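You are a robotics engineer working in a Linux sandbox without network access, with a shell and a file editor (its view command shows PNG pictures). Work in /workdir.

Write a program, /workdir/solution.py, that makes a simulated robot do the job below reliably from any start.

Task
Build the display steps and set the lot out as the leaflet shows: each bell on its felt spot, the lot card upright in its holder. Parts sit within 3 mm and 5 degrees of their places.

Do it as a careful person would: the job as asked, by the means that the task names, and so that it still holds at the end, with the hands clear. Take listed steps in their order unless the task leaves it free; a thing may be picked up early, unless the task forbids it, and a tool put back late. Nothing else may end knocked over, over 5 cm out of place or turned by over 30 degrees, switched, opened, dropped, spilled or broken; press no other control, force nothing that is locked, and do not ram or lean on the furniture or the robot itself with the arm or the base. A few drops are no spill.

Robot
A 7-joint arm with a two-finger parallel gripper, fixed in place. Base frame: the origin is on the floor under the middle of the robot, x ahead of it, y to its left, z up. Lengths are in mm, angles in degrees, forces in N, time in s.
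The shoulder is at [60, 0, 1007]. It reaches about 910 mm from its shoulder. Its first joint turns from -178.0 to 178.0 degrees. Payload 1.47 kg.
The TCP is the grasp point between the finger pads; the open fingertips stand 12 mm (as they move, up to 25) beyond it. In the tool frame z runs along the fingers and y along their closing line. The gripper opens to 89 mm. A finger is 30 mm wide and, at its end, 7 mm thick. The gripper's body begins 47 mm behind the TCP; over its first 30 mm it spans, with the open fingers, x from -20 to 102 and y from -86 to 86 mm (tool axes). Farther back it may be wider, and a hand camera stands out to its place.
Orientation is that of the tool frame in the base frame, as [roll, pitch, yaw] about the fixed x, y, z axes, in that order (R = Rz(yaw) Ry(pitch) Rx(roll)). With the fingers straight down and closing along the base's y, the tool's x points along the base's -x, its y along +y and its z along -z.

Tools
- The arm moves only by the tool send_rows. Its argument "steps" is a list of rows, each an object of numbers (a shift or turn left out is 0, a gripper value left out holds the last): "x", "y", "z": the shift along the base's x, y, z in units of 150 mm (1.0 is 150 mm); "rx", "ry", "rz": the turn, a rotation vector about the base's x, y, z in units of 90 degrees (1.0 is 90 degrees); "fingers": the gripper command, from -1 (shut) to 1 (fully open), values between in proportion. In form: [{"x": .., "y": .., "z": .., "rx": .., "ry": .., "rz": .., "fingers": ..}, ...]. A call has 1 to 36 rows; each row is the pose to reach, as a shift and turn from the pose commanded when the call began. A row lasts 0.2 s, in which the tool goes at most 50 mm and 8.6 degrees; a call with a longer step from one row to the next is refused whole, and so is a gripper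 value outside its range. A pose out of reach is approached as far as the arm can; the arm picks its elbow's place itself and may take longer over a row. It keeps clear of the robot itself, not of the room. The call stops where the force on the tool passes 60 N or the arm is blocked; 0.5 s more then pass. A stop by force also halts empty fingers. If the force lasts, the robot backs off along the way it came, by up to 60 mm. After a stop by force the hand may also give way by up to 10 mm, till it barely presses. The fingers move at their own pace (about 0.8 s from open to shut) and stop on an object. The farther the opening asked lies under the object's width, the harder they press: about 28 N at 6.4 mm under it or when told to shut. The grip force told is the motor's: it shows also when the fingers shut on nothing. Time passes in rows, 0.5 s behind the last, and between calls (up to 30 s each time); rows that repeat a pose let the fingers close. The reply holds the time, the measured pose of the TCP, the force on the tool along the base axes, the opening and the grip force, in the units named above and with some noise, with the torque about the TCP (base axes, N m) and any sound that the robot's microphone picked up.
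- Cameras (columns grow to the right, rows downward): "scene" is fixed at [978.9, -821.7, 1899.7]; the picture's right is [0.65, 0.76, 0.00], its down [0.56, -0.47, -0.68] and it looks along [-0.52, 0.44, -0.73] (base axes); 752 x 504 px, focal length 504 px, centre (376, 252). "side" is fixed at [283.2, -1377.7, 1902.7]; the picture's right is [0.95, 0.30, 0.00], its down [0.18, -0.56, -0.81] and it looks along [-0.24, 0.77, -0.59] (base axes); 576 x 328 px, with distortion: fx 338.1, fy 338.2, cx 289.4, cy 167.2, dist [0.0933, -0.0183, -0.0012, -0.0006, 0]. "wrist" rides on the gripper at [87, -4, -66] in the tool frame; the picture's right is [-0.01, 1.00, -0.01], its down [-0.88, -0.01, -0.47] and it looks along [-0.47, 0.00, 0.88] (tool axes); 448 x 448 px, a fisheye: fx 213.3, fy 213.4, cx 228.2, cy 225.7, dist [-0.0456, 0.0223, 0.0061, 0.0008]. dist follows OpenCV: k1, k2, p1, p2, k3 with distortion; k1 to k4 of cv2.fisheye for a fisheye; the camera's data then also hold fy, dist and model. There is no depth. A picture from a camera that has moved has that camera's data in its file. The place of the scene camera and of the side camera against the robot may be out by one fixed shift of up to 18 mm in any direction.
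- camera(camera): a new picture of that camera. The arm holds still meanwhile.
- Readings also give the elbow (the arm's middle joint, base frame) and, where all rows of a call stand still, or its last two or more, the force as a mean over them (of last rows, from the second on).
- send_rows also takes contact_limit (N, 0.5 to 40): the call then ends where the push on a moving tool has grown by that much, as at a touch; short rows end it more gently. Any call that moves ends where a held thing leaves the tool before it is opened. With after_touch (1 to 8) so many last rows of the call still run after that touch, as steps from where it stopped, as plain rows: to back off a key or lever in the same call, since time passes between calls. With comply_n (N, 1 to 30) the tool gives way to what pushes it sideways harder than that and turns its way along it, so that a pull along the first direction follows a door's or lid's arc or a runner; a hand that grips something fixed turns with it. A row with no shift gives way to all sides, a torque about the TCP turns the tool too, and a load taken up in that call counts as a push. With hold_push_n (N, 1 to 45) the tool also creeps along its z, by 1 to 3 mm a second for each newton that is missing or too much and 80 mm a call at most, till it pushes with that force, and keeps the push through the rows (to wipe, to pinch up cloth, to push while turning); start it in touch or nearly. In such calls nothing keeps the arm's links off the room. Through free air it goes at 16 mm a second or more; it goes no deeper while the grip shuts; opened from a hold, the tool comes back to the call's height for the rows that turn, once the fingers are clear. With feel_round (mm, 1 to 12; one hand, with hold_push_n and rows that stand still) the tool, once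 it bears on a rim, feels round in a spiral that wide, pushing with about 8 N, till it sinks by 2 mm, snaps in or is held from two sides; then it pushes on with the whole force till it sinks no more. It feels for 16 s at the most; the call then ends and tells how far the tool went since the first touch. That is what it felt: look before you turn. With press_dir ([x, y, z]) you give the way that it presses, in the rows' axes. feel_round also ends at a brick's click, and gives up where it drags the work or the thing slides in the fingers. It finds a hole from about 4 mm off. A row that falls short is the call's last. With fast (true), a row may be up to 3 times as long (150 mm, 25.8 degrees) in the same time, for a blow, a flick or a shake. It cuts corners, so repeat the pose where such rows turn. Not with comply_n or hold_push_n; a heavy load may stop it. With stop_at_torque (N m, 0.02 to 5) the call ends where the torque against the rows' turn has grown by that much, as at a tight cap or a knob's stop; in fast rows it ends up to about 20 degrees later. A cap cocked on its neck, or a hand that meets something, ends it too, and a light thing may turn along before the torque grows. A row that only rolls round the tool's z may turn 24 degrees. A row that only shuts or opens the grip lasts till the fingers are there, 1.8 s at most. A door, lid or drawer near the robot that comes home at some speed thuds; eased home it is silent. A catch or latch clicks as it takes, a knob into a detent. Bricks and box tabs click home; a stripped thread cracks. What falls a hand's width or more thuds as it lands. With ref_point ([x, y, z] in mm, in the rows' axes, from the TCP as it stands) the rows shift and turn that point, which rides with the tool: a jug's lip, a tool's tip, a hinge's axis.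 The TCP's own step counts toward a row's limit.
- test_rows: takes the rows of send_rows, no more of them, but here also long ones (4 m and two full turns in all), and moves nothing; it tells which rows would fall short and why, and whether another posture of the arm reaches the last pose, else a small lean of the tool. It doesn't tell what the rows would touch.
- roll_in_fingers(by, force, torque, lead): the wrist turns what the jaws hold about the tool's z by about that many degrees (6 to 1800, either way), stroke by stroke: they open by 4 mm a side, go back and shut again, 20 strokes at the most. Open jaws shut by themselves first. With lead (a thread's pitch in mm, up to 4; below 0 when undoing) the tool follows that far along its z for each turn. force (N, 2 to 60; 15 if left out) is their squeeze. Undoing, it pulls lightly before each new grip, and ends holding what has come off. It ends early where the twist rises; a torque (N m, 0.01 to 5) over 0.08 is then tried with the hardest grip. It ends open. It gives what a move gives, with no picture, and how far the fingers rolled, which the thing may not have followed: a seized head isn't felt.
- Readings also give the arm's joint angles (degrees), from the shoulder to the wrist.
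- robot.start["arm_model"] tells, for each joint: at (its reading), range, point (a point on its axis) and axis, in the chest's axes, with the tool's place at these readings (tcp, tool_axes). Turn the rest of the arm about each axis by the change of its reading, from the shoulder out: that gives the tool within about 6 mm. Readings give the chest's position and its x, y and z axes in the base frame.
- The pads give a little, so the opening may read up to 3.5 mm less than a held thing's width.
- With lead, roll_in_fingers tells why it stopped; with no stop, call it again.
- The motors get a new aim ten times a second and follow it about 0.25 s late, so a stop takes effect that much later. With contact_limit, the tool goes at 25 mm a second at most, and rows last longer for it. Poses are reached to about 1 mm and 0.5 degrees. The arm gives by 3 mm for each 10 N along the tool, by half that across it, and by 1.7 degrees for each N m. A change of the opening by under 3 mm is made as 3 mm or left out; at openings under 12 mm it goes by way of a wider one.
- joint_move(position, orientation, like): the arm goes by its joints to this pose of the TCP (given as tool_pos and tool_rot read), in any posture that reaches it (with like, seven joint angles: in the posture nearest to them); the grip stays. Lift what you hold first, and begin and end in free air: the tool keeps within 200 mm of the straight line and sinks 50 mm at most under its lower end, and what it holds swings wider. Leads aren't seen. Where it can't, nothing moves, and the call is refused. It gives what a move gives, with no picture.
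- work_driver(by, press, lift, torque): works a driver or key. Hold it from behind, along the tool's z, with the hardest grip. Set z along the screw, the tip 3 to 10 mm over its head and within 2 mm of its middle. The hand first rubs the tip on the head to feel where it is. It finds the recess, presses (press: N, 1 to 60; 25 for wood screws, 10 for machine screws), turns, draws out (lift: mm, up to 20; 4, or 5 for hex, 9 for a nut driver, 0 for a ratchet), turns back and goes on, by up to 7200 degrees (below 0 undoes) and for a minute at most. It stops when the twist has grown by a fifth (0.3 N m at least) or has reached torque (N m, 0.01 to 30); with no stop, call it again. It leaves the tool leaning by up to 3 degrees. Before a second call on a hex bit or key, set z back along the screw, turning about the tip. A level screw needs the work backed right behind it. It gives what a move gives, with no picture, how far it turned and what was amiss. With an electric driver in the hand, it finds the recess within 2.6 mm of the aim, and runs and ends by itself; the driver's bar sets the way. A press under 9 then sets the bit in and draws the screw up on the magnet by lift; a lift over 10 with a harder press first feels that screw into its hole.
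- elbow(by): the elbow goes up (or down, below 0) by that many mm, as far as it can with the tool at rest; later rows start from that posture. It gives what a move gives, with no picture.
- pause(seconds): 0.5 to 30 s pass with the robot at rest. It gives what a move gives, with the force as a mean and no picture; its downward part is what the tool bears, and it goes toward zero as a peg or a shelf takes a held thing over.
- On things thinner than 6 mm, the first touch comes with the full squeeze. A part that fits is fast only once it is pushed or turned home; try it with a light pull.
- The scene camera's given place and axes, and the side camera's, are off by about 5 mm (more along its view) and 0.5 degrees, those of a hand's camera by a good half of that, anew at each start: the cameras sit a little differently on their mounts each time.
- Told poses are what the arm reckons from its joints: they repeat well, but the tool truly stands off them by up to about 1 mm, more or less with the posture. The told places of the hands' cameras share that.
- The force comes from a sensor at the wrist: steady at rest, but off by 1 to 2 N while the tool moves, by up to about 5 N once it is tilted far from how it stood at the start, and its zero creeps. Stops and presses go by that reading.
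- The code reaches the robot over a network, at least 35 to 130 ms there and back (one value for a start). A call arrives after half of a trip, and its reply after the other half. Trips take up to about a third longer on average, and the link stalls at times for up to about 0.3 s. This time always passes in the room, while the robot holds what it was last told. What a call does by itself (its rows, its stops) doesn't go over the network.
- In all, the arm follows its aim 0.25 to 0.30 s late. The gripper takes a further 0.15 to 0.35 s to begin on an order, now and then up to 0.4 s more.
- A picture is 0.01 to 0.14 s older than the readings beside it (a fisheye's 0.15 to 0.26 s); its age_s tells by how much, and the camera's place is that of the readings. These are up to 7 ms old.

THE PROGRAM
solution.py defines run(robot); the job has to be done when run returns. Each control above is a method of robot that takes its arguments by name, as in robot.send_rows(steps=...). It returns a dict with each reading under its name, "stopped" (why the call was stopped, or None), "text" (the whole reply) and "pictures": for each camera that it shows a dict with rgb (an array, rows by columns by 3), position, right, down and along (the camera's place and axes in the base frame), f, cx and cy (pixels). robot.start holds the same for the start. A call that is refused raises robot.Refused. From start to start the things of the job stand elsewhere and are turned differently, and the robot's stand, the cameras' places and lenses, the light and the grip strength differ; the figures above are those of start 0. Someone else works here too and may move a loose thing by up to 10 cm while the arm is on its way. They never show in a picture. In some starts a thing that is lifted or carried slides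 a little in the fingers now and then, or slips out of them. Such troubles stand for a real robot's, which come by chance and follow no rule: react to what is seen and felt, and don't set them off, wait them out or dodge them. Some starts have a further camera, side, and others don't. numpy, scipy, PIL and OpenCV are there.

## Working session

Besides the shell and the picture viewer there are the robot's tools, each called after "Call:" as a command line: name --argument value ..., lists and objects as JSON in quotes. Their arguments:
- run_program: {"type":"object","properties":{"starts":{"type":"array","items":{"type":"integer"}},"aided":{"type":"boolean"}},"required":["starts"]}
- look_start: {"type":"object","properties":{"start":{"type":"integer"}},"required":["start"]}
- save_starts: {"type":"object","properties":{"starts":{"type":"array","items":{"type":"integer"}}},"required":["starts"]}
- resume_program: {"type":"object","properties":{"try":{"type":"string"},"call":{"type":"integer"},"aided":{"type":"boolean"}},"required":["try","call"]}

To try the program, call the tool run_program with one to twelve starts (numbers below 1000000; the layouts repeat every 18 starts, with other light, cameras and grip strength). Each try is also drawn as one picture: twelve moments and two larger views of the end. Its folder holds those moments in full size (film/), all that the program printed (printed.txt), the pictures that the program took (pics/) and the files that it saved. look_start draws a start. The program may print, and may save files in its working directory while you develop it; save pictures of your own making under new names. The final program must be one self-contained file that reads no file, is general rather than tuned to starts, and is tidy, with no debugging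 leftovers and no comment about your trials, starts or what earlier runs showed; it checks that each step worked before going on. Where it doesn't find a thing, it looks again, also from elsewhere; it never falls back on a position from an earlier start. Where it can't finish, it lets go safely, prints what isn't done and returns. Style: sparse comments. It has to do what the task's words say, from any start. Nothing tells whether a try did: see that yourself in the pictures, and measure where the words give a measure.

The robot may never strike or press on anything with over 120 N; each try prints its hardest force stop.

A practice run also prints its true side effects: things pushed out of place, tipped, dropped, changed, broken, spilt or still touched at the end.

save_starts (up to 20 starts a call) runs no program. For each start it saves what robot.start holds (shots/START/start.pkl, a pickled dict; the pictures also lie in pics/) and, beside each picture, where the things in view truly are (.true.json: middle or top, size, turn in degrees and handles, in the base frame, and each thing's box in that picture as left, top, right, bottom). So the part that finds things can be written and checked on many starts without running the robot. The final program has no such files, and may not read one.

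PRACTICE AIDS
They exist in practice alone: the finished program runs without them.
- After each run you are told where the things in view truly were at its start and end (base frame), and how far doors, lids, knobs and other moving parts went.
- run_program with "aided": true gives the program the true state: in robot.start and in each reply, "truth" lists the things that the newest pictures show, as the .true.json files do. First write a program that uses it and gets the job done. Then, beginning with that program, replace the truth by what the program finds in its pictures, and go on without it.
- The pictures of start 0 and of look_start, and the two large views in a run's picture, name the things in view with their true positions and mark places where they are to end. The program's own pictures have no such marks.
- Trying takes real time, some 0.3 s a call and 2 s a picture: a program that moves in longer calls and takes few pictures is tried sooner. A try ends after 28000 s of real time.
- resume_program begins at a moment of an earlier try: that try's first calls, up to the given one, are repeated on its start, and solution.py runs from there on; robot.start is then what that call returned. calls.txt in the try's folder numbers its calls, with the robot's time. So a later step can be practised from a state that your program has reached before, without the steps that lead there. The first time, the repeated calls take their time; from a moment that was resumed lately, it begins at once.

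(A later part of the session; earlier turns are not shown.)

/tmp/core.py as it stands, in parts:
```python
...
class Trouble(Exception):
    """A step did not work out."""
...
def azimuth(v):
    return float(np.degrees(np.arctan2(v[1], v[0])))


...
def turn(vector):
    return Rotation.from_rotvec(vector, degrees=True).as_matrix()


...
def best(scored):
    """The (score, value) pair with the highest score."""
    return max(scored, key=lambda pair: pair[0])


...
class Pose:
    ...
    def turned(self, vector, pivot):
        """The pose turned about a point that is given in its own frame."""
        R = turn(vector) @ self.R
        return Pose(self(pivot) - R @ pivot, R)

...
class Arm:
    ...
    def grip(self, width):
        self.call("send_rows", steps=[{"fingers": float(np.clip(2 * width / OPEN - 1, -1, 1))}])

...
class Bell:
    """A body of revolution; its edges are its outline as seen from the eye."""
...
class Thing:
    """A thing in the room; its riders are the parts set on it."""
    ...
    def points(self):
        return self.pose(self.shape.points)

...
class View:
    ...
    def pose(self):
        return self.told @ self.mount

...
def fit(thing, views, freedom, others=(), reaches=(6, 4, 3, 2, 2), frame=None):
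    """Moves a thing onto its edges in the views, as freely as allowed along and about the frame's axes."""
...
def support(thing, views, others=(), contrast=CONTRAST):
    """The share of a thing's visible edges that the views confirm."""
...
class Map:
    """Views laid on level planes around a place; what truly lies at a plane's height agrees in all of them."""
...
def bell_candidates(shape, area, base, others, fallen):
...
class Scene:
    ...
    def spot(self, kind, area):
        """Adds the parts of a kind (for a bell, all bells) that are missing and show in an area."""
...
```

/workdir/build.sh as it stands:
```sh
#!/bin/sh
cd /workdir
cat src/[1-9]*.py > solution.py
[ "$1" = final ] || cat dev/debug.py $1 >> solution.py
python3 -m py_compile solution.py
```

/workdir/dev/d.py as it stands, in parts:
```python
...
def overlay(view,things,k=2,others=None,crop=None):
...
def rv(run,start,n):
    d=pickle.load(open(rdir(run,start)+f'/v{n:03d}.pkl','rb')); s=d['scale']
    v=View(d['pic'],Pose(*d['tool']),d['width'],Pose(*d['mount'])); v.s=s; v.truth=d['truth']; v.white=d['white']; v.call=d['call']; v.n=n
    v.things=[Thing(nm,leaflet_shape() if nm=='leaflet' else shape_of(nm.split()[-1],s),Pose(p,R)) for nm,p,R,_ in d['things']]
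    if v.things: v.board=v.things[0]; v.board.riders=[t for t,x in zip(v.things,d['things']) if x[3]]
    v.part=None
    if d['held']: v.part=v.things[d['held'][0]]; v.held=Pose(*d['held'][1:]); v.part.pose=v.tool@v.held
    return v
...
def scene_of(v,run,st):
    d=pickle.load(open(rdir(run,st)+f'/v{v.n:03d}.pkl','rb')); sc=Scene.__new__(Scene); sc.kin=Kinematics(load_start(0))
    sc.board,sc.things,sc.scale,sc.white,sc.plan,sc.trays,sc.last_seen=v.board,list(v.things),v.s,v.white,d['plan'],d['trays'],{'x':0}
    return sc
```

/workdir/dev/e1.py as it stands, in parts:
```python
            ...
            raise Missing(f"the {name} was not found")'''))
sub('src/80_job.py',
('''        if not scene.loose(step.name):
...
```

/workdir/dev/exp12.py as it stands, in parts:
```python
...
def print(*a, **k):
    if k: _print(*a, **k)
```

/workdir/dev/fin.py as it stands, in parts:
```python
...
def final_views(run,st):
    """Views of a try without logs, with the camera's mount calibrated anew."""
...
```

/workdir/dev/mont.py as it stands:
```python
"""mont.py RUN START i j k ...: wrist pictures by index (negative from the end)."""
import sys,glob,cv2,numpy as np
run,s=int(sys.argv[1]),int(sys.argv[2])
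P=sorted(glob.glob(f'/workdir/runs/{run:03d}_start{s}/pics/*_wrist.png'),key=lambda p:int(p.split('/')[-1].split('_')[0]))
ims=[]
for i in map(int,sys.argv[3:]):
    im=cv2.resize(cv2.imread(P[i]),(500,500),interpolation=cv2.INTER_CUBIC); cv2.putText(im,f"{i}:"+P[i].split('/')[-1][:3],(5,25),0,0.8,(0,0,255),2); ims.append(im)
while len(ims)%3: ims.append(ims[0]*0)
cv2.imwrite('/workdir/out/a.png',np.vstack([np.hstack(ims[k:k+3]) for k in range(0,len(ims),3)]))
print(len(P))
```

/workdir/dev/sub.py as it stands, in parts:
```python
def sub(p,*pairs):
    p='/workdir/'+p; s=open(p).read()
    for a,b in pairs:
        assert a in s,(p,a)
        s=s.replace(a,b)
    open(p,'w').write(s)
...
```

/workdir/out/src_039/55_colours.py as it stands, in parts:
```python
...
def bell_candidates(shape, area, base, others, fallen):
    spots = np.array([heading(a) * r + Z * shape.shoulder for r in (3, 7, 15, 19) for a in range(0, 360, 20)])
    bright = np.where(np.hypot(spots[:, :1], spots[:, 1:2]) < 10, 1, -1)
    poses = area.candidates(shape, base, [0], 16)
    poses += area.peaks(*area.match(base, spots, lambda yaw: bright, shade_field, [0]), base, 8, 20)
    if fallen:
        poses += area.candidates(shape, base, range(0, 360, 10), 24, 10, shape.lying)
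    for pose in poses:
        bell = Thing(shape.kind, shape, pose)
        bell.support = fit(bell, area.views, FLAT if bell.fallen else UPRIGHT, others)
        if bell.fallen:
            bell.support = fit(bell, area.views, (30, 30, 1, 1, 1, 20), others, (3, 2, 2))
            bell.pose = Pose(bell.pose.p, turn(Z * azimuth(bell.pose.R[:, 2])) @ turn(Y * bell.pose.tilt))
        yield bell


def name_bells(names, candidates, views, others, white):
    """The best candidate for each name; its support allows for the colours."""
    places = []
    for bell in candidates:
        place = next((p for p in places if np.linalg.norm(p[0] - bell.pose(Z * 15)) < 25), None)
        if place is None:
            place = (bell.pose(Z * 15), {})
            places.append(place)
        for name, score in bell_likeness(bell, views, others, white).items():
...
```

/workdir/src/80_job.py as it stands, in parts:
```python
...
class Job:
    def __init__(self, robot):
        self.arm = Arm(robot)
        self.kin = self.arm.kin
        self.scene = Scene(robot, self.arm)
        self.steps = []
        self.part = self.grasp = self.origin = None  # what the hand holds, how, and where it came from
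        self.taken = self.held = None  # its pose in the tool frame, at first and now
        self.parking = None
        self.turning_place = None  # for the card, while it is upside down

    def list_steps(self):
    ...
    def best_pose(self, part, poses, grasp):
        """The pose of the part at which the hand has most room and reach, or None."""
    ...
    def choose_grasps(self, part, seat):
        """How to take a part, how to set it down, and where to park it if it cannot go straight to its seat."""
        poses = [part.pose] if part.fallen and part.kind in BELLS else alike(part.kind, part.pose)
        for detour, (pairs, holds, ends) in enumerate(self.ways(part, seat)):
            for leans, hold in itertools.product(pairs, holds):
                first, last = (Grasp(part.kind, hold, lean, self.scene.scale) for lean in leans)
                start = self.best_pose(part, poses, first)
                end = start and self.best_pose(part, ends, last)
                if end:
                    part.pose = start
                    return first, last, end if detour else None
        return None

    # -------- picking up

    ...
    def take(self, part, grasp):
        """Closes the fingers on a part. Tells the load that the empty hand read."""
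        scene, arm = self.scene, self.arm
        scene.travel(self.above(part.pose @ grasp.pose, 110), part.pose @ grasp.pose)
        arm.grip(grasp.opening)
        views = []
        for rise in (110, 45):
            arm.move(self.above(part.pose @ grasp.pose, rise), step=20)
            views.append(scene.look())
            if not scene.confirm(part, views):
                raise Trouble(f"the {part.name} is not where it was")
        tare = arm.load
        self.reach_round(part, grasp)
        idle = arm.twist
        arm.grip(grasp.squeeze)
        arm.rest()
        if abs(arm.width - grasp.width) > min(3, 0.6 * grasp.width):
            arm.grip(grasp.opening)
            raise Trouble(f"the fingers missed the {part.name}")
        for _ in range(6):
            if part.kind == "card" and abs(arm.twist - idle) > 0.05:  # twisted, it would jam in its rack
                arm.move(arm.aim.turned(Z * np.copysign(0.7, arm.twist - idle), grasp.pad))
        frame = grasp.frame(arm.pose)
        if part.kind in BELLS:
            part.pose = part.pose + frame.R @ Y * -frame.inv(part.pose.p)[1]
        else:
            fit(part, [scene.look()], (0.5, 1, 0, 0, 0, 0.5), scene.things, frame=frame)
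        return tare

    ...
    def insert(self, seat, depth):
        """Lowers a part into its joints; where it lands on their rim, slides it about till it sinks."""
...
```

```bash
cd /workdir; python3 dev/mont.py 39 115 24 25 26 27 28 29 64 67 68; cat runs/039_start115/printed.txt | head -40; cat dev/fin.py; cat dev/d.py
```

```text
201
Setting the cheek: the part slipped out of the fingers.
Setting the cheek: the fingers missed the cheek.
Setting the cheek: the fingers missed the cheek.
Setting the cheek: the fingers missed the cheek.
Setting the cheek: the fingers missed the cheek.
Setting the cheek: the fingers missed the cheek.
Setting the cheek: the fingers missed the cheek.
Setting the cheek: the fingers missed the cheek.
Setting the cheek: the fingers missed the cheek.
Setting the brace: the part slipped out of the fingers.
Setting the copper tall: the copper tall was not found.
Setting the red enamel: the red enamel is not where it was.
Setting the green enamel: the green enamel is not where it was.
The steps are built and the lot is set out.
from d import *
import json, glob as _g
def final_views(run,st):
    """Views of a try without logs, with the camera's mount calibrated anew."""
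    P=sorted(_g.glob(rdir(run,st)+'/pics/*_wrist.png'),key=lambda p:int(p.split('/')[-1].split('_')[0])); m=Pose(); V=[]
    for p in P:
        pic=json.load(open(p[:-4]+'.json')); pic['rgb']=cv2.imread(p)[...,::-1].copy(); V.append(View(pic,None,OPEN,m))
    s0=load_start(st); rel=(toolpose(s0).inv@View(s0['pictures']['wrist'],None,OPEN,m).told).inv
    for v in V: v.tool=v.told@rel
    b,s=find_board(V[1:4]); s=calibrate(b,s,V[1:10],(8,6,4,3,2,2,2))
    return V,b,s
import glob as _g, time
from common import *
_src=''.join(open(f).read() for f in sorted(_g.glob('/workdir/src/[1-8]*.py')))
open('/tmp/core.py','w').write(_src)
exec(compile(_src,'/tmp/core.py','exec'))
IDS=[0,1,2,3,4,5,6,7,8,10,11,13]
def toolpose(r): return Pose(r['tool_pos'],Rotation.from_euler('xyz',r['tool_rot'],degrees=True).as_matrix())
def data(i,run=7):
    d=pickle.load(open(f'/workdir/runs/{run:03d}_start{i}/data.pkl','rb')); m=Pose(); V={}
    for v in d['views']: V.setdefault(v['tag'],[]).append(View(v['pic'],toolpose(v['reply']),v['reply']['grip_width'],m))
    return d['truth'],V,m
def tpose(t,dz=0): return Pose([*t['centre'][:2],(t['foot_top_z'][0]+t['centre'][2]-t['size'][2]/2)/2+dz],turn(Z*t['yaw']))
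def tscale(T): return sum(max(t['size'][:2]) for t in T if t['name'] in('display board','slotted brace'))/424
def overlay(view,things,k=2,others=None,crop=None):
    im=cv2.resize((255*(view.rgb/255)**.75).astype(np.uint8),None,fx=k,fy=k,interpolation=cv2.INTER_CUBIC)
    for t in things:
        p,tg=visible_edges(view,t,things if others is None else others)
        o,s,_=measure_edges(view,p,tg,3)
        for q,g in zip(view.project(p),s*np.exp(-(o/1.2)**2)):
            cv2.circle(im,tuple(np.round(((q+.5)*k-.5)*8).astype(int)),6,(0,255,255) if g>.4 else (255,0,255),-1,cv2.LINE_AA,3)
    if crop:
        c=view.project(things[0].pose(things[0].shape.boxes.reshape(-1,3).mean(0)))*k; w,h=crop
        x=int(np.clip(c[0]-w/2,0,im.shape[1]-w));y=int(np.clip(c[1]-h/2,0,im.shape[0]-h)); im=im[y:y+h,x:x+w]
    return im
def calib(i):
    T,V,m=data(i); f=f'/workdir/out/cal{i}.pkl'
    b,s,mp,mR=pickle.load(open(f,'rb')); m.p,m.R=mp,mR
    return T,V,Thing('board',board_shape(s),Pose(*b)),s
def rdir(run,start): return f'/workdir/runs/{run:03d}_start{start}'
def rv(run,start,n):
    d=pickle.load(open(rdir(run,start)+f'/v{n:03d}.pkl','rb')); s=d['scale']
    v=View(d['pic'],Pose(*d['tool']),d['width'],Pose(*d['mount'])); v.s=s; v.truth=d['truth']; v.white=d['white']; v.call=d['call']; v.n=n
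    v.things=[Thing(nm,leaflet_shape() if nm=='leaflet' else shape_of(nm.split()[-1],s),Pose(p,R)) for nm,p,R,_ in d['things']]
    if v.things: v.board=v.things[0]; v.board.riders=[t for t,x in zip(v.things,d['things']) if x[3]]
    v.part=None
    if d['held']: v.part=v.things[d['held'][0]]; v.held=Pose(*d['held'][1:]); v.part.pose=v.tool@v.held
    return v
def show(v,things=None,k=2,box=None):
    im=overlay(v,[t for t in v.things if t not in v.board.riders] if things is None else things,k,v.things)
    if box: im=im[int(box[1]*k):int(box[3]*k),int(box[0]*k):int(box[2]*k)].copy()
    cv2.putText(im,'v%d'%v.n,(4,16),0,.6,(255,255,0),2); return im
HALF=dict(cheek=59.5,brace=24.6,tread=4.3,knob=22,enamel=31.5,tall=42,board=-3,card=26)
def nviews(run,start): return len(_g.glob(rdir(run,start)+'/v*.pkl'))
def true_of(v,t):
    c=t.pose(Z*HALF[t.kind]*v.s)
    m=[x for x in v.truth or [] if all(w in x['name'] for w in t.name.split())]
    return (min(m,key=lambda x:np.linalg.norm(x['centre']-c)),c) if m else (None,c)
def scene_of(v,run,st):
    d=pickle.load(open(rdir(run,st)+f'/v{v.n:03d}.pkl','rb')); sc=Scene.__new__(Scene); sc.kin=Kinematics(load_start(0))
    sc.board,sc.things,sc.scale,sc.white,sc.plan,sc.trays,sc.last_seen=v.board,list(v.things),v.s,v.white,d['plan'],d['trays'],{'x':0}
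    return sc
```

View /workdir/out/a.png

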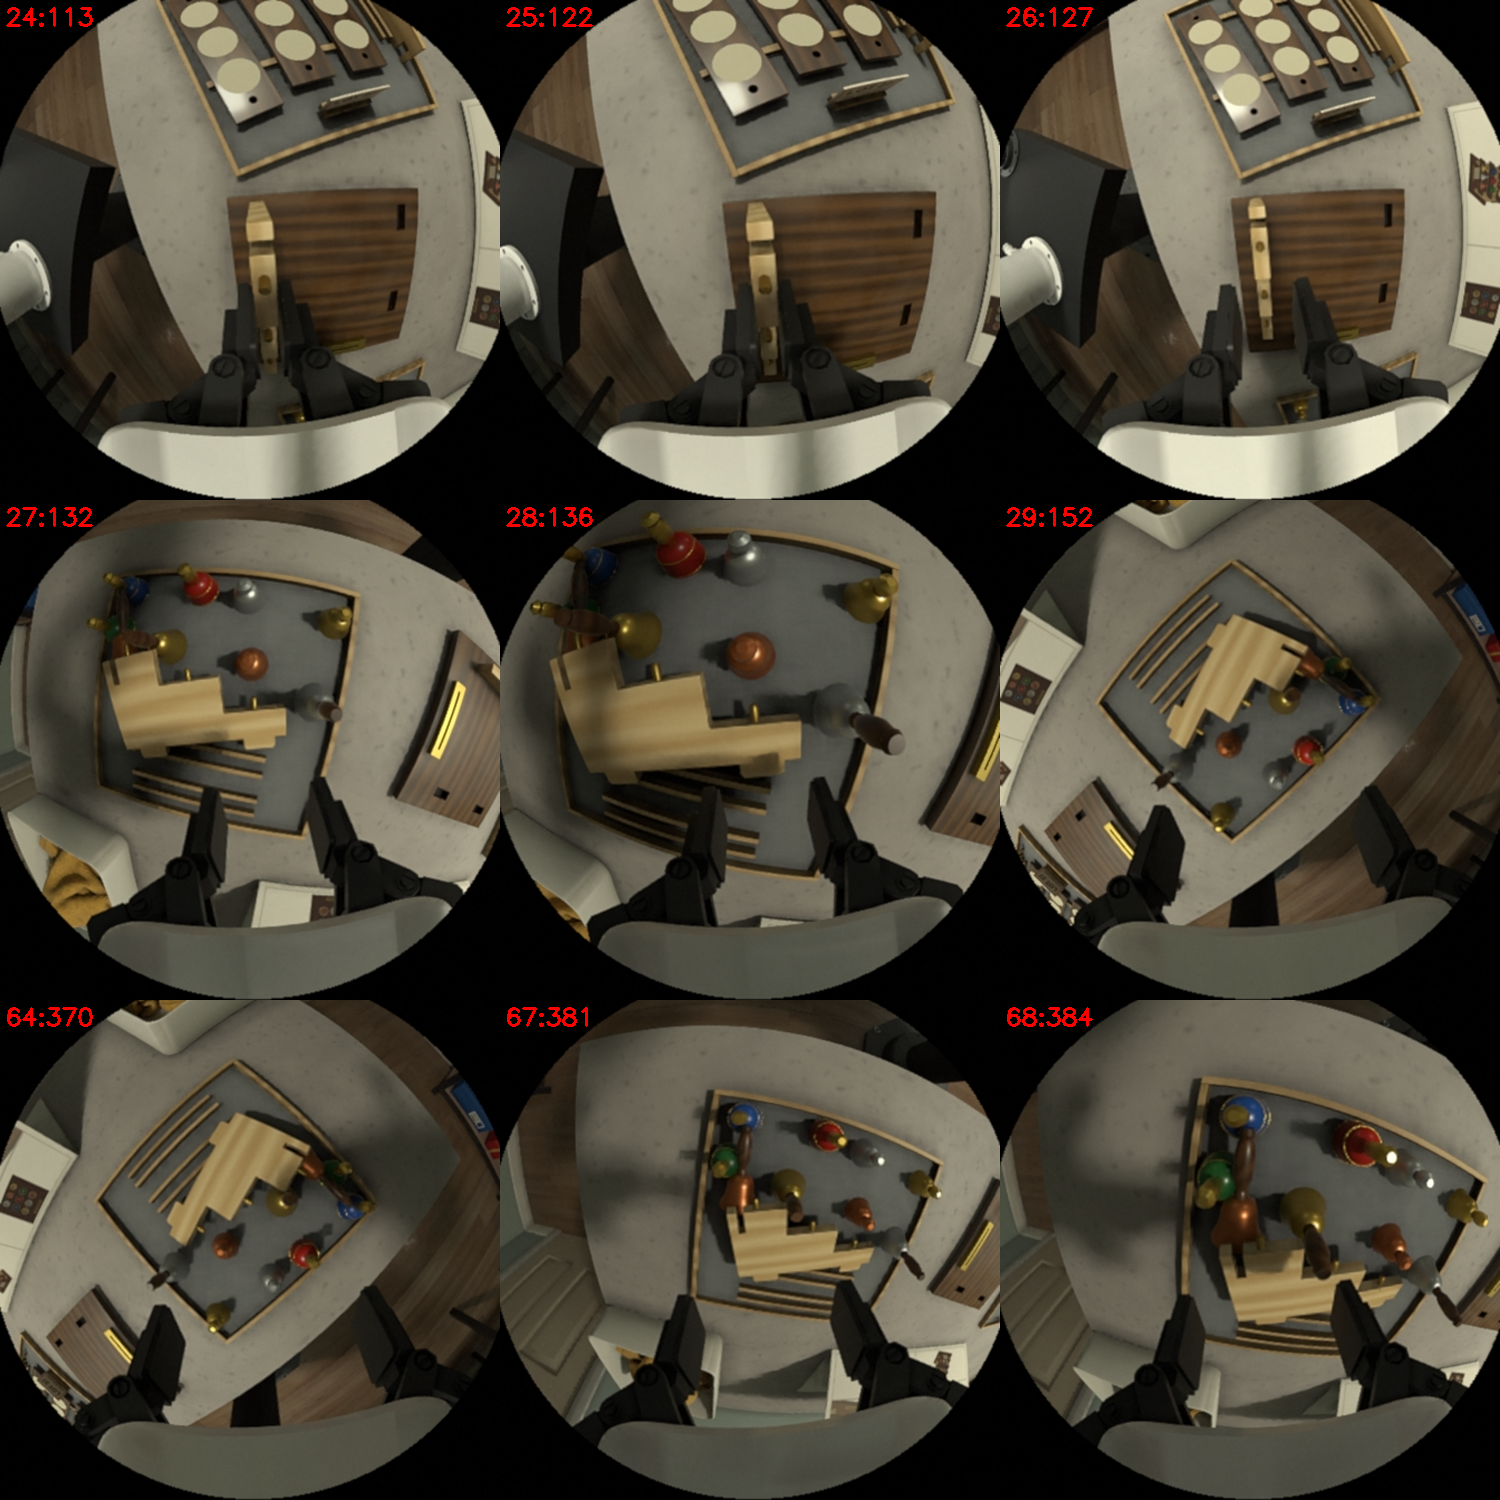

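```bash
cd /workdir; ls runs/039_start115; sed -n 128,156p runs/039_start115/calls.txt | cut -c1-220; cat dev/debug.py; cat dev/restore.py
```

```text
calls.txt
film
film.png
pics
printed.txt
solution.py
128 237.1 s joint_move
129 238.3 s pause
130 238.4 s camera
131 240.5 s joint_move
132 241.7 s pause
133 241.8 s camera
134 244.0 s joint_move
135 245.1 s pause
136 245.2 s camera
137 278.6 s joint_move
138 280.2 s send_rows
139 281.3 s send_rows
140 282.4 s pause
141 282.7 s camera
142 284.3 s send_rows
143 285.4 s pause
144 285.6 s camera
145 286.6 s send_rows
146 287.9 s send_rows
147 289.8 s send_rows
148 291.3 s send_rows
149 292.4 s send_rows
150 294.4 s send_rows
151 295.6 s pause
152 296.8 s send_rows
153 298.0 s pause
154 299.9 s send_rows
155 301.3 s send_rows
156 302.4 s send_rows


# ---- dev only
import pickle, sys, time, traceback
np.set_printoptions(precision=2, suppress=True, linewidth=200)
_LOG = []; _STATE = {}
def log(*a):
    t = _STATE['arm'].reply.get('time_s', 0) if 'arm' in _STATE else 0
    with open('log.txt', 'a') as f:
        print('%6.1f c%d' % (t, _STATE.get('calls', 0)), *[('%.2f' % x if isinstance(x, float) else x) for x in a], file=f)
_look = Scene.look
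def look(self):
    v = _look(self); n = _STATE['n'] = _STATE.get('n', -1) + 1; v.n = n; job = _STATE.get('job')
    pickle.dump(dict(pic=_STATE['pic'], tool=(v.tool.p, v.tool.R), width=v.width, mount=(self.mount.p, self.mount.R), scale=getattr(self, 'scale', 1),
        things=[(t.name, t.pose.p, t.pose.R, t in self.board.riders) for t in self.things], truth=_STATE.get('truth'), white=getattr(self, 'white', None), plan=self.plan, trays=self.trays,
        held=job and job.part and (self.things.index(job.part), job.held.p, job.held.R), call=_STATE.get('calls')), open('v%03d.pkl' % n, 'wb'))
    return v
Scene.look = look
_confirm = Scene.confirm
def confirm(self, thing, views, *a, **k):
    b = thing.pose; r = _confirm(self, thing, views, *a, **k)
    log('  confirm v%d' % views[-1].n, thing.name, r, thing.support, thing.pose.p - b.p, wrap(thing.pose.yaw - b.yaw)); return r
Scene.confirm = confirm
_spot = Scene.spot
def spot(self, kind, area, *a, **k):
    n = len(self.things); r = _spot(self, kind, area, *a, **k)
    log('spot v%d' % area.views[-1].n, kind, *['%s %.2f %s %d' % (t.name, t.support, t.pose.p.round(), t.pose.tilt) + '*' * bool(t.askew) for t in self.things[n:]]); return r
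Scene.spot = spot
_sight = Job.sight
def sight(self, *a, **k):
    p = self.part
    try: return _sight(self, *a, **k)
    finally:
        f = self.grasp.frame(self.arm.pose); c = f.inv @ self.arm.pose @ self.held @ self.taken.inv @ self.arm.pose.inv @ f
        log('  held v%d' % _STATE['n'], p.name, p.support, c.p.round(1), turn_of(c.R).round(1), 'w', self.arm.width, 'lag', self.arm.lag[:2], 'SLID' * bool(c.p[2] < -2.2 or abs(turn_of(c.R)[1]) > 1.8))
Job.sight = sight
_take = Job.take
def take(self, part, grasp):
    r = _take(self, part, grasp)
    log('pick', part.name, 'w', self.arm.width - grasp.width, 'lean %.0f side %.0f' % (180 - grasp.pose.tilt, azimuth(grasp.pose.R[:, 0])), (self.arm.pose.inv @ part.pose @ grasp.pose).p.round(1))
    return r
Job.take = take
_move = Arm.move
def move(self, *goals, **k):
    r = _move(self, *goals, **k); job = _STATE['job']
    if 'contact_limit' in k and (job.part or not r): log('touch', job.part and job.part.name, (self.pose.p - goals[-1].p).round(1), 'free' * r)
    return r
Arm.move = move
_back = Job.put_back
def back(self):
    log('TEXT put back', self.part.name, 'parking' * bool(self.parking)); _back(self)
Job.put_back = back
_sits = Job.sits_well
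def sits(self, step, views, close):
    r = _sits(self, step, views, close); e = (self.scene.board.pose @ step.seat).inv @ step.part.pose
    log('sits%d' % len(views), step.name, r, step.part.support, e.p.round(1), e.tilt); return r
Job.sits_well = sits
_print = print
def print(*a, **k):
    _print(*a, **k)
    if not k: log('PRINT', *a)
_init = Job.__init__
def init(self, robot):
    _init(self, robot); _STATE['job'] = self; _STATE['arm'] = self.arm
Job.__init__ = init
class _Spy:
    def __init__(self, robot): self._r = robot
    def __getattr__(self, n):
        f = getattr(self._r, n)
        if n in ('start', 'Refused'): return f
        def g(**k):
            _STATE['calls'] = _STATE.get('calls', 0) + 1
            r = f(**k)
            if n == 'camera': _STATE['pic'] = r['pictures'].get('wrist'); _STATE['truth'] = r.get('truth')
            with open('replies.txt', 'a') as o: print(_STATE['calls'], n, {a: b for a, b in k.items() if a not in ('steps', 'like', 'position', 'orientation')}, ' | '.join(l for l in r['text'].splitlines() if not l.startswith(('chest', 'elbow'))), file=o)
            if r['stopped'] and 'contact_limit' not in k: log('STOPPED', r['stopped'])
            for l in r['text'].splitlines():
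                if 'sound' in l or 'heard' in l or 'out of reach' in l: log('TEXT', l[:150])
            return r
        return g
_run = run
def run(robot):
    t0 = time.process_time(); _STATE.clear()
    try: _run(_Spy(robot))
    except Exception: log(traceback.format_exc()); print(traceback.format_exc()[-400:])
    log('cpu', time.process_time() - t0)

def restore(robot, path):
    d = pickle.load(open(path, 'rb')); robot = _Spy(robot)
    if 'wrist' not in robot.start.get('pictures', {}): robot.start['pictures'] = robot.camera(camera='wrist')['pictures']
    st = pickle.load(open('/workdir/shots/0/start.pkl', 'rb'))
    r = robot.pause(seconds=0.5)
    for k, x in r.items():
        if k != 'pictures': robot.start[k] = x
    robot.start.setdefault('arm_model', st['arm_model'])
    job = Job(robot); sc = job.scene; s = sc.scale = d['scale']; sc.white = d['white']
    sc.mount.p, sc.mount.R = d['mount']
    sc.things = [Thing(n, leaflet_shape() if n == 'leaflet' else shape_of(n.split()[-1], s), Pose(p, R)) for n, p, R, _ in d['things']]
    sc.board = sc.things[0]; sc.board.riders = [t for t, x in zip(sc.things, d['things']) if x[3]]
    sc.plan = d.get('plan') or [[f'{f} {k}' for f in fs] for k, fs in ROWS]; sc.trays = d.get('trays', {})
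    job.steps = job.list_steps()
    for st in job.steps:
        for t in sc.board.riders:
            if t.name.split()[-1] == st.name.split()[-1] and np.linalg.norm(t.pose.p - sc.board.pose(st.seat.p)) < 9: st.part = t
    if d['held']: job.part = sc.things[d['held'][0]]; job.taken = job.held = Pose(*d['held'][1:])
    return job
```

```bash
cd /workdir; cat runs/039_start114/printed.txt; python3 dev/mont.py 39 114 115 116 117 118 119 120 121 122 123; cat dev/sub.py
```

```text
Setting the red enamel: the part slipped out of the fingers.
Setting the green enamel: the green enamel is not where it was.
Setting the copper knob: the part slipped out of the fingers.
Setting the copper knob: the copper knob is not where it was.
Setting the copper knob: the copper knob is not where it was.
Setting the copper knob: there is no way to grip the copper knob.
Setting the copper knob: there is no way to grip the copper knob.
Setting the copper knob: there is no way to grip the copper knob.
Setting the copper knob: there is no way to grip the copper knob.
Setting the copper knob: there is no way to grip the copper knob.
Setting the copper knob: there is no way to grip the copper knob.
Setting the card: the part slipped out of the fingers.
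Setting the card: the card is not where it was.
Setting the card: the card is not where it was.
Setting the card: the card is not where it was.
Setting the card: the card is not where it was.
Setting the card: the card is not where it was.
Setting the card: the card is not where it was.
Setting the card: the card is not where it was.
Setting the card: the card is not where it was.
Setting the card: the card is not where it was.
Setting the copper knob: there is no way to grip the copper knob.
Setting the copper knob: there is no way to grip the copper knob.
Setting the copper knob: there is no way to grip the copper knob.
Setting the copper knob: there is no way to grip the copper knob.
Setting the copper knob: there is no way to grip the copper knob.
Setting the copper knob: there is no way to grip the copper knob.
Setting the copper knob: there is no way to grip the copper knob.
Setting the copper knob: there is no way to grip the copper knob.
Setting the copper knob: there is no way to grip the copper knob.
Setting the copper knob: there is no way to grip the copper knob.
Setting the card: the card is not where it was.
Setting the card: the card is not where it was.
Setting the card: the card is not where it was.
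Setting the card: there is no way to grip the card.
Setting the card: the card is not where it was.
Setting the card: the card is not where it was.
Setting the card: the card is not where it was.
Setting the card: the card is not where it was.
Setting the card: the card is not where it was.
Setting the card: the card is not where it was.
Setting the copper knob: there is no way to grip the copper knob.
Setting the copper knob: there is no way to grip the copper knob.
Setting the copper knob: there is no way to grip the copper knob.
Setting the copper knob: there is no way to grip the copper knob.
Setting the copper knob: there is no way to grip the copper knob.
Setting the copper knob: there is no way to grip the copper knob.
Setting the copper knob: there is no way to grip the copper knob.
Setting the copper knob: there is no way to grip the copper knob.
Setting the copper knob: there is no way to grip the copper knob.
Setting the copper knob: there is no way to grip the copper knob.
Setting the card: the card is not where it was.
Setting the card: the card is not where it was.
Setting the card: the fingers missed the card.
Setting the card: the fingers missed the card.
Setting the card: the card is not where it was.
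Setting the card: there is no way to grip the card.
Setting the card: the card is not where it was.
Setting the card: the card is not where it was.
Setting the card: the card is not where it was.
Setting the card: the card is not where it was.
Stopped because not all of the lot could be set out. Not done: copper knob, card.
448
def sub(p,*pairs):
    p='/workdir/'+p; s=open(p).read()
    for a,b in pairs:
        assert a in s,(p,a)
        s=s.replace(a,b)
    open(p,'w').write(s)
def between(p,a,b,new):
    p='/workdir/'+p; s=open(p).read(); i=s.index(a); j=s.index(b,i) if b else len(s)
    open(p,'w').write(s[:i]+new+s[j:])
```

View /workdir/out/a.png

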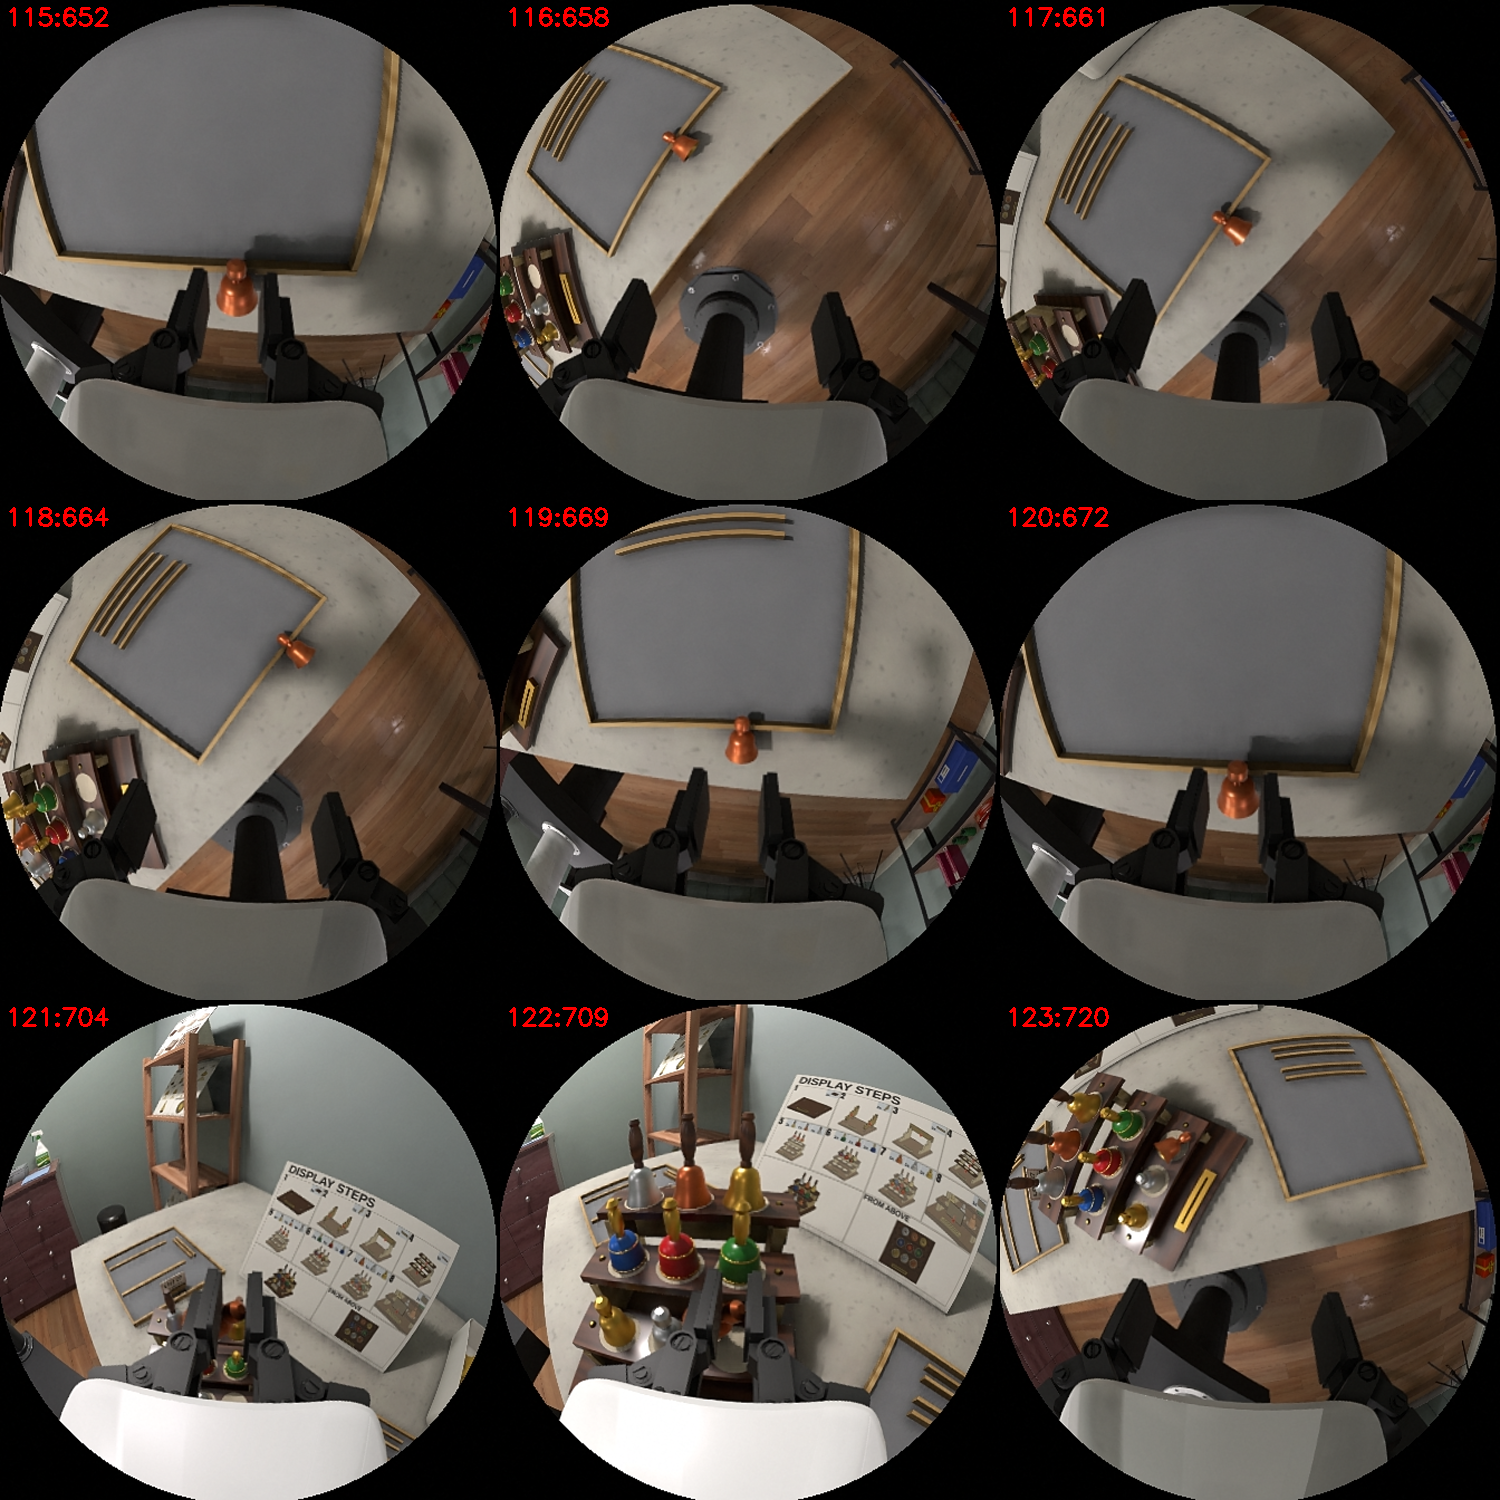

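```bash
cd /workdir/dev; cat > c48.py <<'E'
from fin import *
V,b,s=final_views(39,114)
views=V[116:119]
shape=Bell('knob',s)
base=b.pose.p[2]-9.6*s
c=V[120].tool.p
area=Map(views,c,200,1.5)
C=sorted(bell_candidates(shape,area,base,[b],True),key=lambda t:-t.support)[:4]
for t in C:
    print(t.support,t.pose.p,t.pose.tilt,t.points[:,2].min()-base)
t=C[0]
ims=[overlay(v,[t],4,crop=(300,300)) for v in V[116:121]]
for fr in ((30,30,6,10,10,20),):
    u=Thing('knob',shape,t.pose)
    u.support=fit(u,views,fr,[b],(4,3,2,2),Pose(u.points.mean(0)))
    print(u.support,u.pose.p,u.pose.tilt,u.points[:,2].min()-base, support(u,V[120:121]),support(t,V[120:121]))
    print('knob',u.pose(Z*37*s),t.pose(Z*37*s))
    ims2=[overlay(v,[u],4,crop=(300,300)) for v in V[116:121]]
cv2.imwrite('/workdir/out/a.png',np.vstack([np.hstack(ims),np.hstack(ims2)])[...,::-1])
E
python3 c48.py
```

```text
0.6308973804471432 [600.34  16.71 752.38] 104.09748257644313 -1.19236022764062
0.5984083552162522 [724.8  251.6  753.84] 103.95717778480234 0.27092928744650635
0.5889452538954616 [752.09 228.54 753.63] 104.04280672950145 0.06787589981718156
0.566351987414468 [730.07 188.64 753.57] 104.33394208041102 -0.08036816818662373
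0.6433684142753691 [600.43  16.89 751.29] 104.54324477124028 -2.4858630855800357 0.5173418577391559 0.5339118352210206
knob [617.85  45.49 742.6 ] [617.98  45.26 743.95]
```

View /workdir/out/a.png

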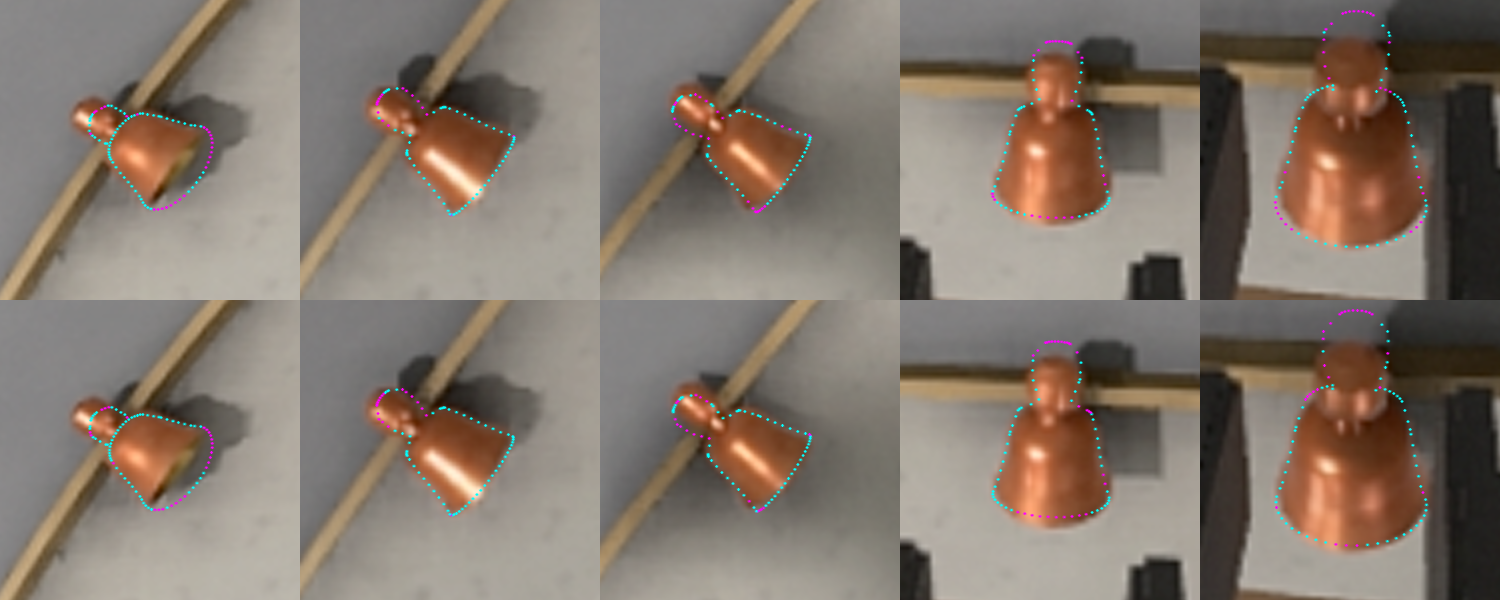

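```bash
cd /workdir/dev; cat > c48.py <<'E'
from fin import *
import os
V,b,s=final_views(39,114)
views=V[116:119]
shape=Bell('knob',s)
base=b.pose.p[2]-9.6*s
c=V[120].tool.p
area=Map(views,c,200,1.5)
t=max(bell_candidates(shape,area,base,[b],True),key=lambda t:t.support)
R=[]
for up in (0,10,20,30,40):
    u=Thing('knob',shape,t.pose.turned(t.pose.R[:,1]*-up,Z*10))
    u.support=fit(u,views,(10,10,6,0,10,10),[b],(4,3,2,2),Pose(u.pose(Z*15),turn(Z*azimuth(u.pose.R[:,2]))))
    print(up,u.support,u.pose.p,u.pose.tilt,u.points[:,2].min()-base, support(u,V[120:121]),support(t,V[120:121]),'knob',u.pose(Z*37*s))
    R.append(u)
u=max(R,key=lambda t:t.support)
ims2=[overlay(v,[u],4,crop=(300,300)) for v in V[116:121]]
cv2.imwrite('/workdir/out/a.png',np.hstack(ims2)[...,::-1])
E
python3 c48.py
```

```text
0 0.6429925247506247 [600.41  16.89 751.26] 104.40003368497668 -2.4337281392727164 0.5147755357154726 0.5339118352210206 knob [617.87  45.49 742.65]
10 0.8379226704518296 [601.21  18.02 746.96] 77.77384430008927 -6.713156642078388 0.6592768702769871 0.5339118352210206 knob [618.3   47.19 754.28]
20 0.8387739759122156 [601.22  18.04 746.8 ] 77.42328126336831 -6.845106094476364 0.6378616416679345 0.5339118352210206 knob [618.32  47.16 754.34]
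30 0.8410202728696186 [601.27  18.06 746.64] 77.1644406396499 -6.99658617062255 0.6109461471363022 0.5339118352210206 knob [618.29  47.18 754.32]
40 0.8334782106538168 [601.28  18.07 746.49] 76.85241586147262 -7.12604571921031 0.5971599726950264 0.5339118352210206 knob [618.31  47.14 754.36]
```

View /workdir/out/a.png

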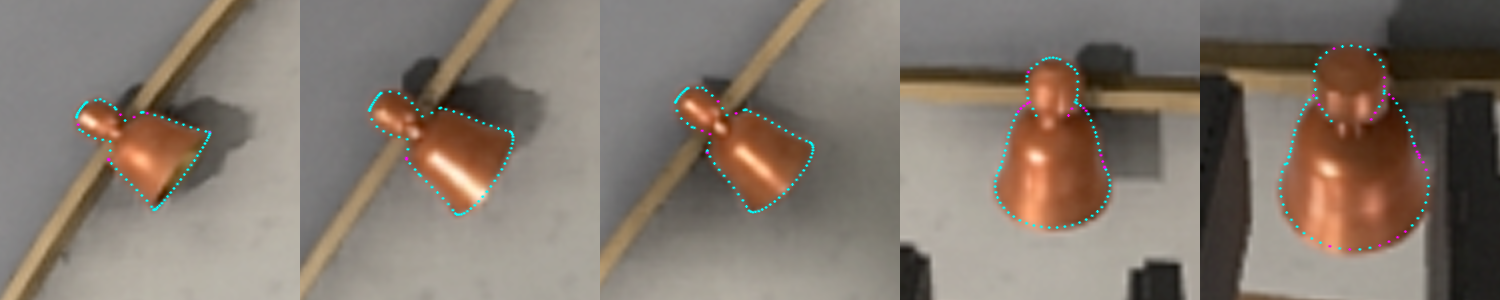

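```bash
cd /workdir/dev; cat > /tmp/e.py <<'E'
import sys; sys.path.insert(0,'/workdir/dev')
from sub import *
sub('src/55_colours.py',('''        if bell.fallen:
            bell.support = fit(bell, area.views, (30, 30, 1, 1, 1, 20), others, (3, 2, 2))
            bell.pose = Pose(bell.pose.p, turn(Z * azimuth(bell.pose.R[:, 2])) @ turn(Y * bell.pose.tilt))
        yield bell
''','''        if bell.fallen:
            fit_fallen(bell, area.views, others)
        yield bell


def fit_fallen(bell, views, others):
    """Refits a bell that lies flat, or with its handle up on a rim."""
    flat, tried = bell.pose, []
    for rise, play, doubt in ((0, 1, 0), (18, 8, 0.1)):
        bell.pose = flat.turned(flat.R[:, 1] * -rise, Z * 10)
        score = fit(bell, views, (30, 30, play, play, play, 20), others, (3, 3, 2, 2))
        tried.append((score - doubt, Pose(bell.pose.p, turn(Z * azimuth(bell.pose.R[:, 2])) @ turn(Y * bell.pose.tilt))))
    bell.support, bell.pose = best(tried)
'''))
sub('src/80_job.py',('''        self.parking = None
''','''        self.parking = None
        self.misses = []  # where the fingers have shut in vain
'''),('''                start = self.best_pose(part, poses, first)
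''','''                start = self.best_pose(part, poses, first)
                if start and sum(np.linalg.norm(start(first.pose.p) - miss) < 15 for miss in self.misses) > 1:
                    continue
'''),('''                    return first, last, end if detour else None
        return None
''','''                    return first, last, end if detour else None
        self.misses.clear()
        return None
'''),('''            arm.grip(grasp.opening)
            raise Trouble(f"the fingers missed the {part.name}")
''','''            arm.grip(grasp.opening)
            self.misses.append(part.pose(grasp.pose.p))
            raise Trouble(f"the fingers missed the {part.name}")
'''))
E
python3 /tmp/e.py; cd ..; grep -H -E "spot .*(knob|enamel|tall) [0-9.]+ \[[^]]*\] (9[0-9]|1[0-9][0-9])" runs/0[23]*/log.txt | cut -c1-200 | awk -F: '{c[$1]++; if (c[$1]<=2) print}' | head -50
```

```text
runs/025_start70/log.txt: 591.0 c461 spot v87 enamel green enamel 0.61 [519. 104. 768.] 101
runs/025_start70/log.txt: 651.9 c497 spot v92 enamel green enamel 0.62 [542. 101. 768.] 102
runs/026_start70/log.txt: 667.4 c17 spot v2 enamel green enamel 0.65 [541. 101. 767.] 102
runs/026_start70/log.txt: 745.0 c64 spot v7 enamel green enamel 0.68 [540. 101. 768.] 103
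runs/027_start70/log.txt: 667.1 c17 spot v2 enamel green enamel 0.65 [541. 101. 768.] 102
runs/027_start70/log.txt: 734.4 c57 spot v7 enamel green enamel 0.62 [499. 120. 768.] 102
runs/028_start75/log.txt: 685.6 c491 spot v92 knob brass knob 0.72 [635. 201. 760.] 103
```

```bash
cd /workdir; grep -l -E "^ *[0-9.]+ c[0-9]+ pick .*(knob|enamel|tall) .* lean (9[0-9]|1[0-9][0-9])" runs/*/log.txt | while read f; do echo $f $(grep -E -B12 "pick .*(knob|enamel|tall) .* lean (9[0-9]|1[0-9][0-9])" $f | grep -E "spot v" | tail -1 | cut -c1-120); done
```

```text
runs/017_start14/log.txt 684.4 c17 spot v2 knob copper knob 0.86 [594. 51. 750.] 103
runs/025_start70/log.txt 1387.6 c939 spot v166 enamel green enamel 0.68 [541. 102. 768.] 102
runs/026_start70/log.txt 962.8 c198 spot v22 enamel green enamel 0.62 [545. 101. 768.] 102
runs/027_start70/log.txt 734.4 c57 spot v7 enamel green enamel 0.62 [499. 120. 768.] 102
runs/028_start75/log.txt 685.6 c491 spot v92 knob brass knob 0.72 [635. 201. 760.] 103
```

```bash
cd /workdir/dev; cat > c49.py <<'E'
from d import *
for run,st,n,name in ((17,14,2,'copper knob'),(25,70,87,'green enamel'),(25,70,92,'green enamel'),(27,70,7,'green enamel'),(28,75,92,'brass knob')):
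    try: V=[rv(run,st,k) for k in (n-2,n-1,n)]
    except Exception as e: print(run,st,e); continue
    sc=scene_of(V[-1],run,st)
    nxt=rv(run,st,n+1); c=[t for t in nxt.things if t.name==name]
    c=c[0].pose.p if c else V[1].pose.p
    t0=time.time(); k=len(sc.things); sc.spot('knob',Map(V,c,260,1.5))
    print(run,st,n,[(t.name,round(t.support,2),t.pose.p.round(),round(t.pose.tilt)) for t in sc.things[k:]],round(time.time()-t0))
E
python3 c49.py
```

```text
17 14 2 [('copper knob', np.float64(0.79), array([594.,  51., 750.]), 103)] 25
25 70 87 [('green enamel', np.float64(0.61), array([519., 104., 768.]), 102)] 26
25 70 92 [('green enamel', np.float64(0.61), array([542., 101., 768.]), 103)] 24
27 70 7 [('green enamel', np.float64(0.62), array([499., 120., 768.]), 103)] 23
28 75 92 [('brass knob', np.float64(0.72), array([635., 201., 760.]), 104)] 22
```

```bash
cd /workdir; ./build.sh final; python3 dev/lint.py; grep -n "log(" solution.py | grep -v "np.log"; wc -l solution.py; rm -rf out/src_049; cp -r src out/src_049; df -h /workdir | tail -1
```

```text
unused local seen_from focal
1830 lines
865:TINTS = dict(  # log(red / green) and log(blue / green) against white paper
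1830 solution.py
/dev/vda        252G   17G   65G  21% /
```

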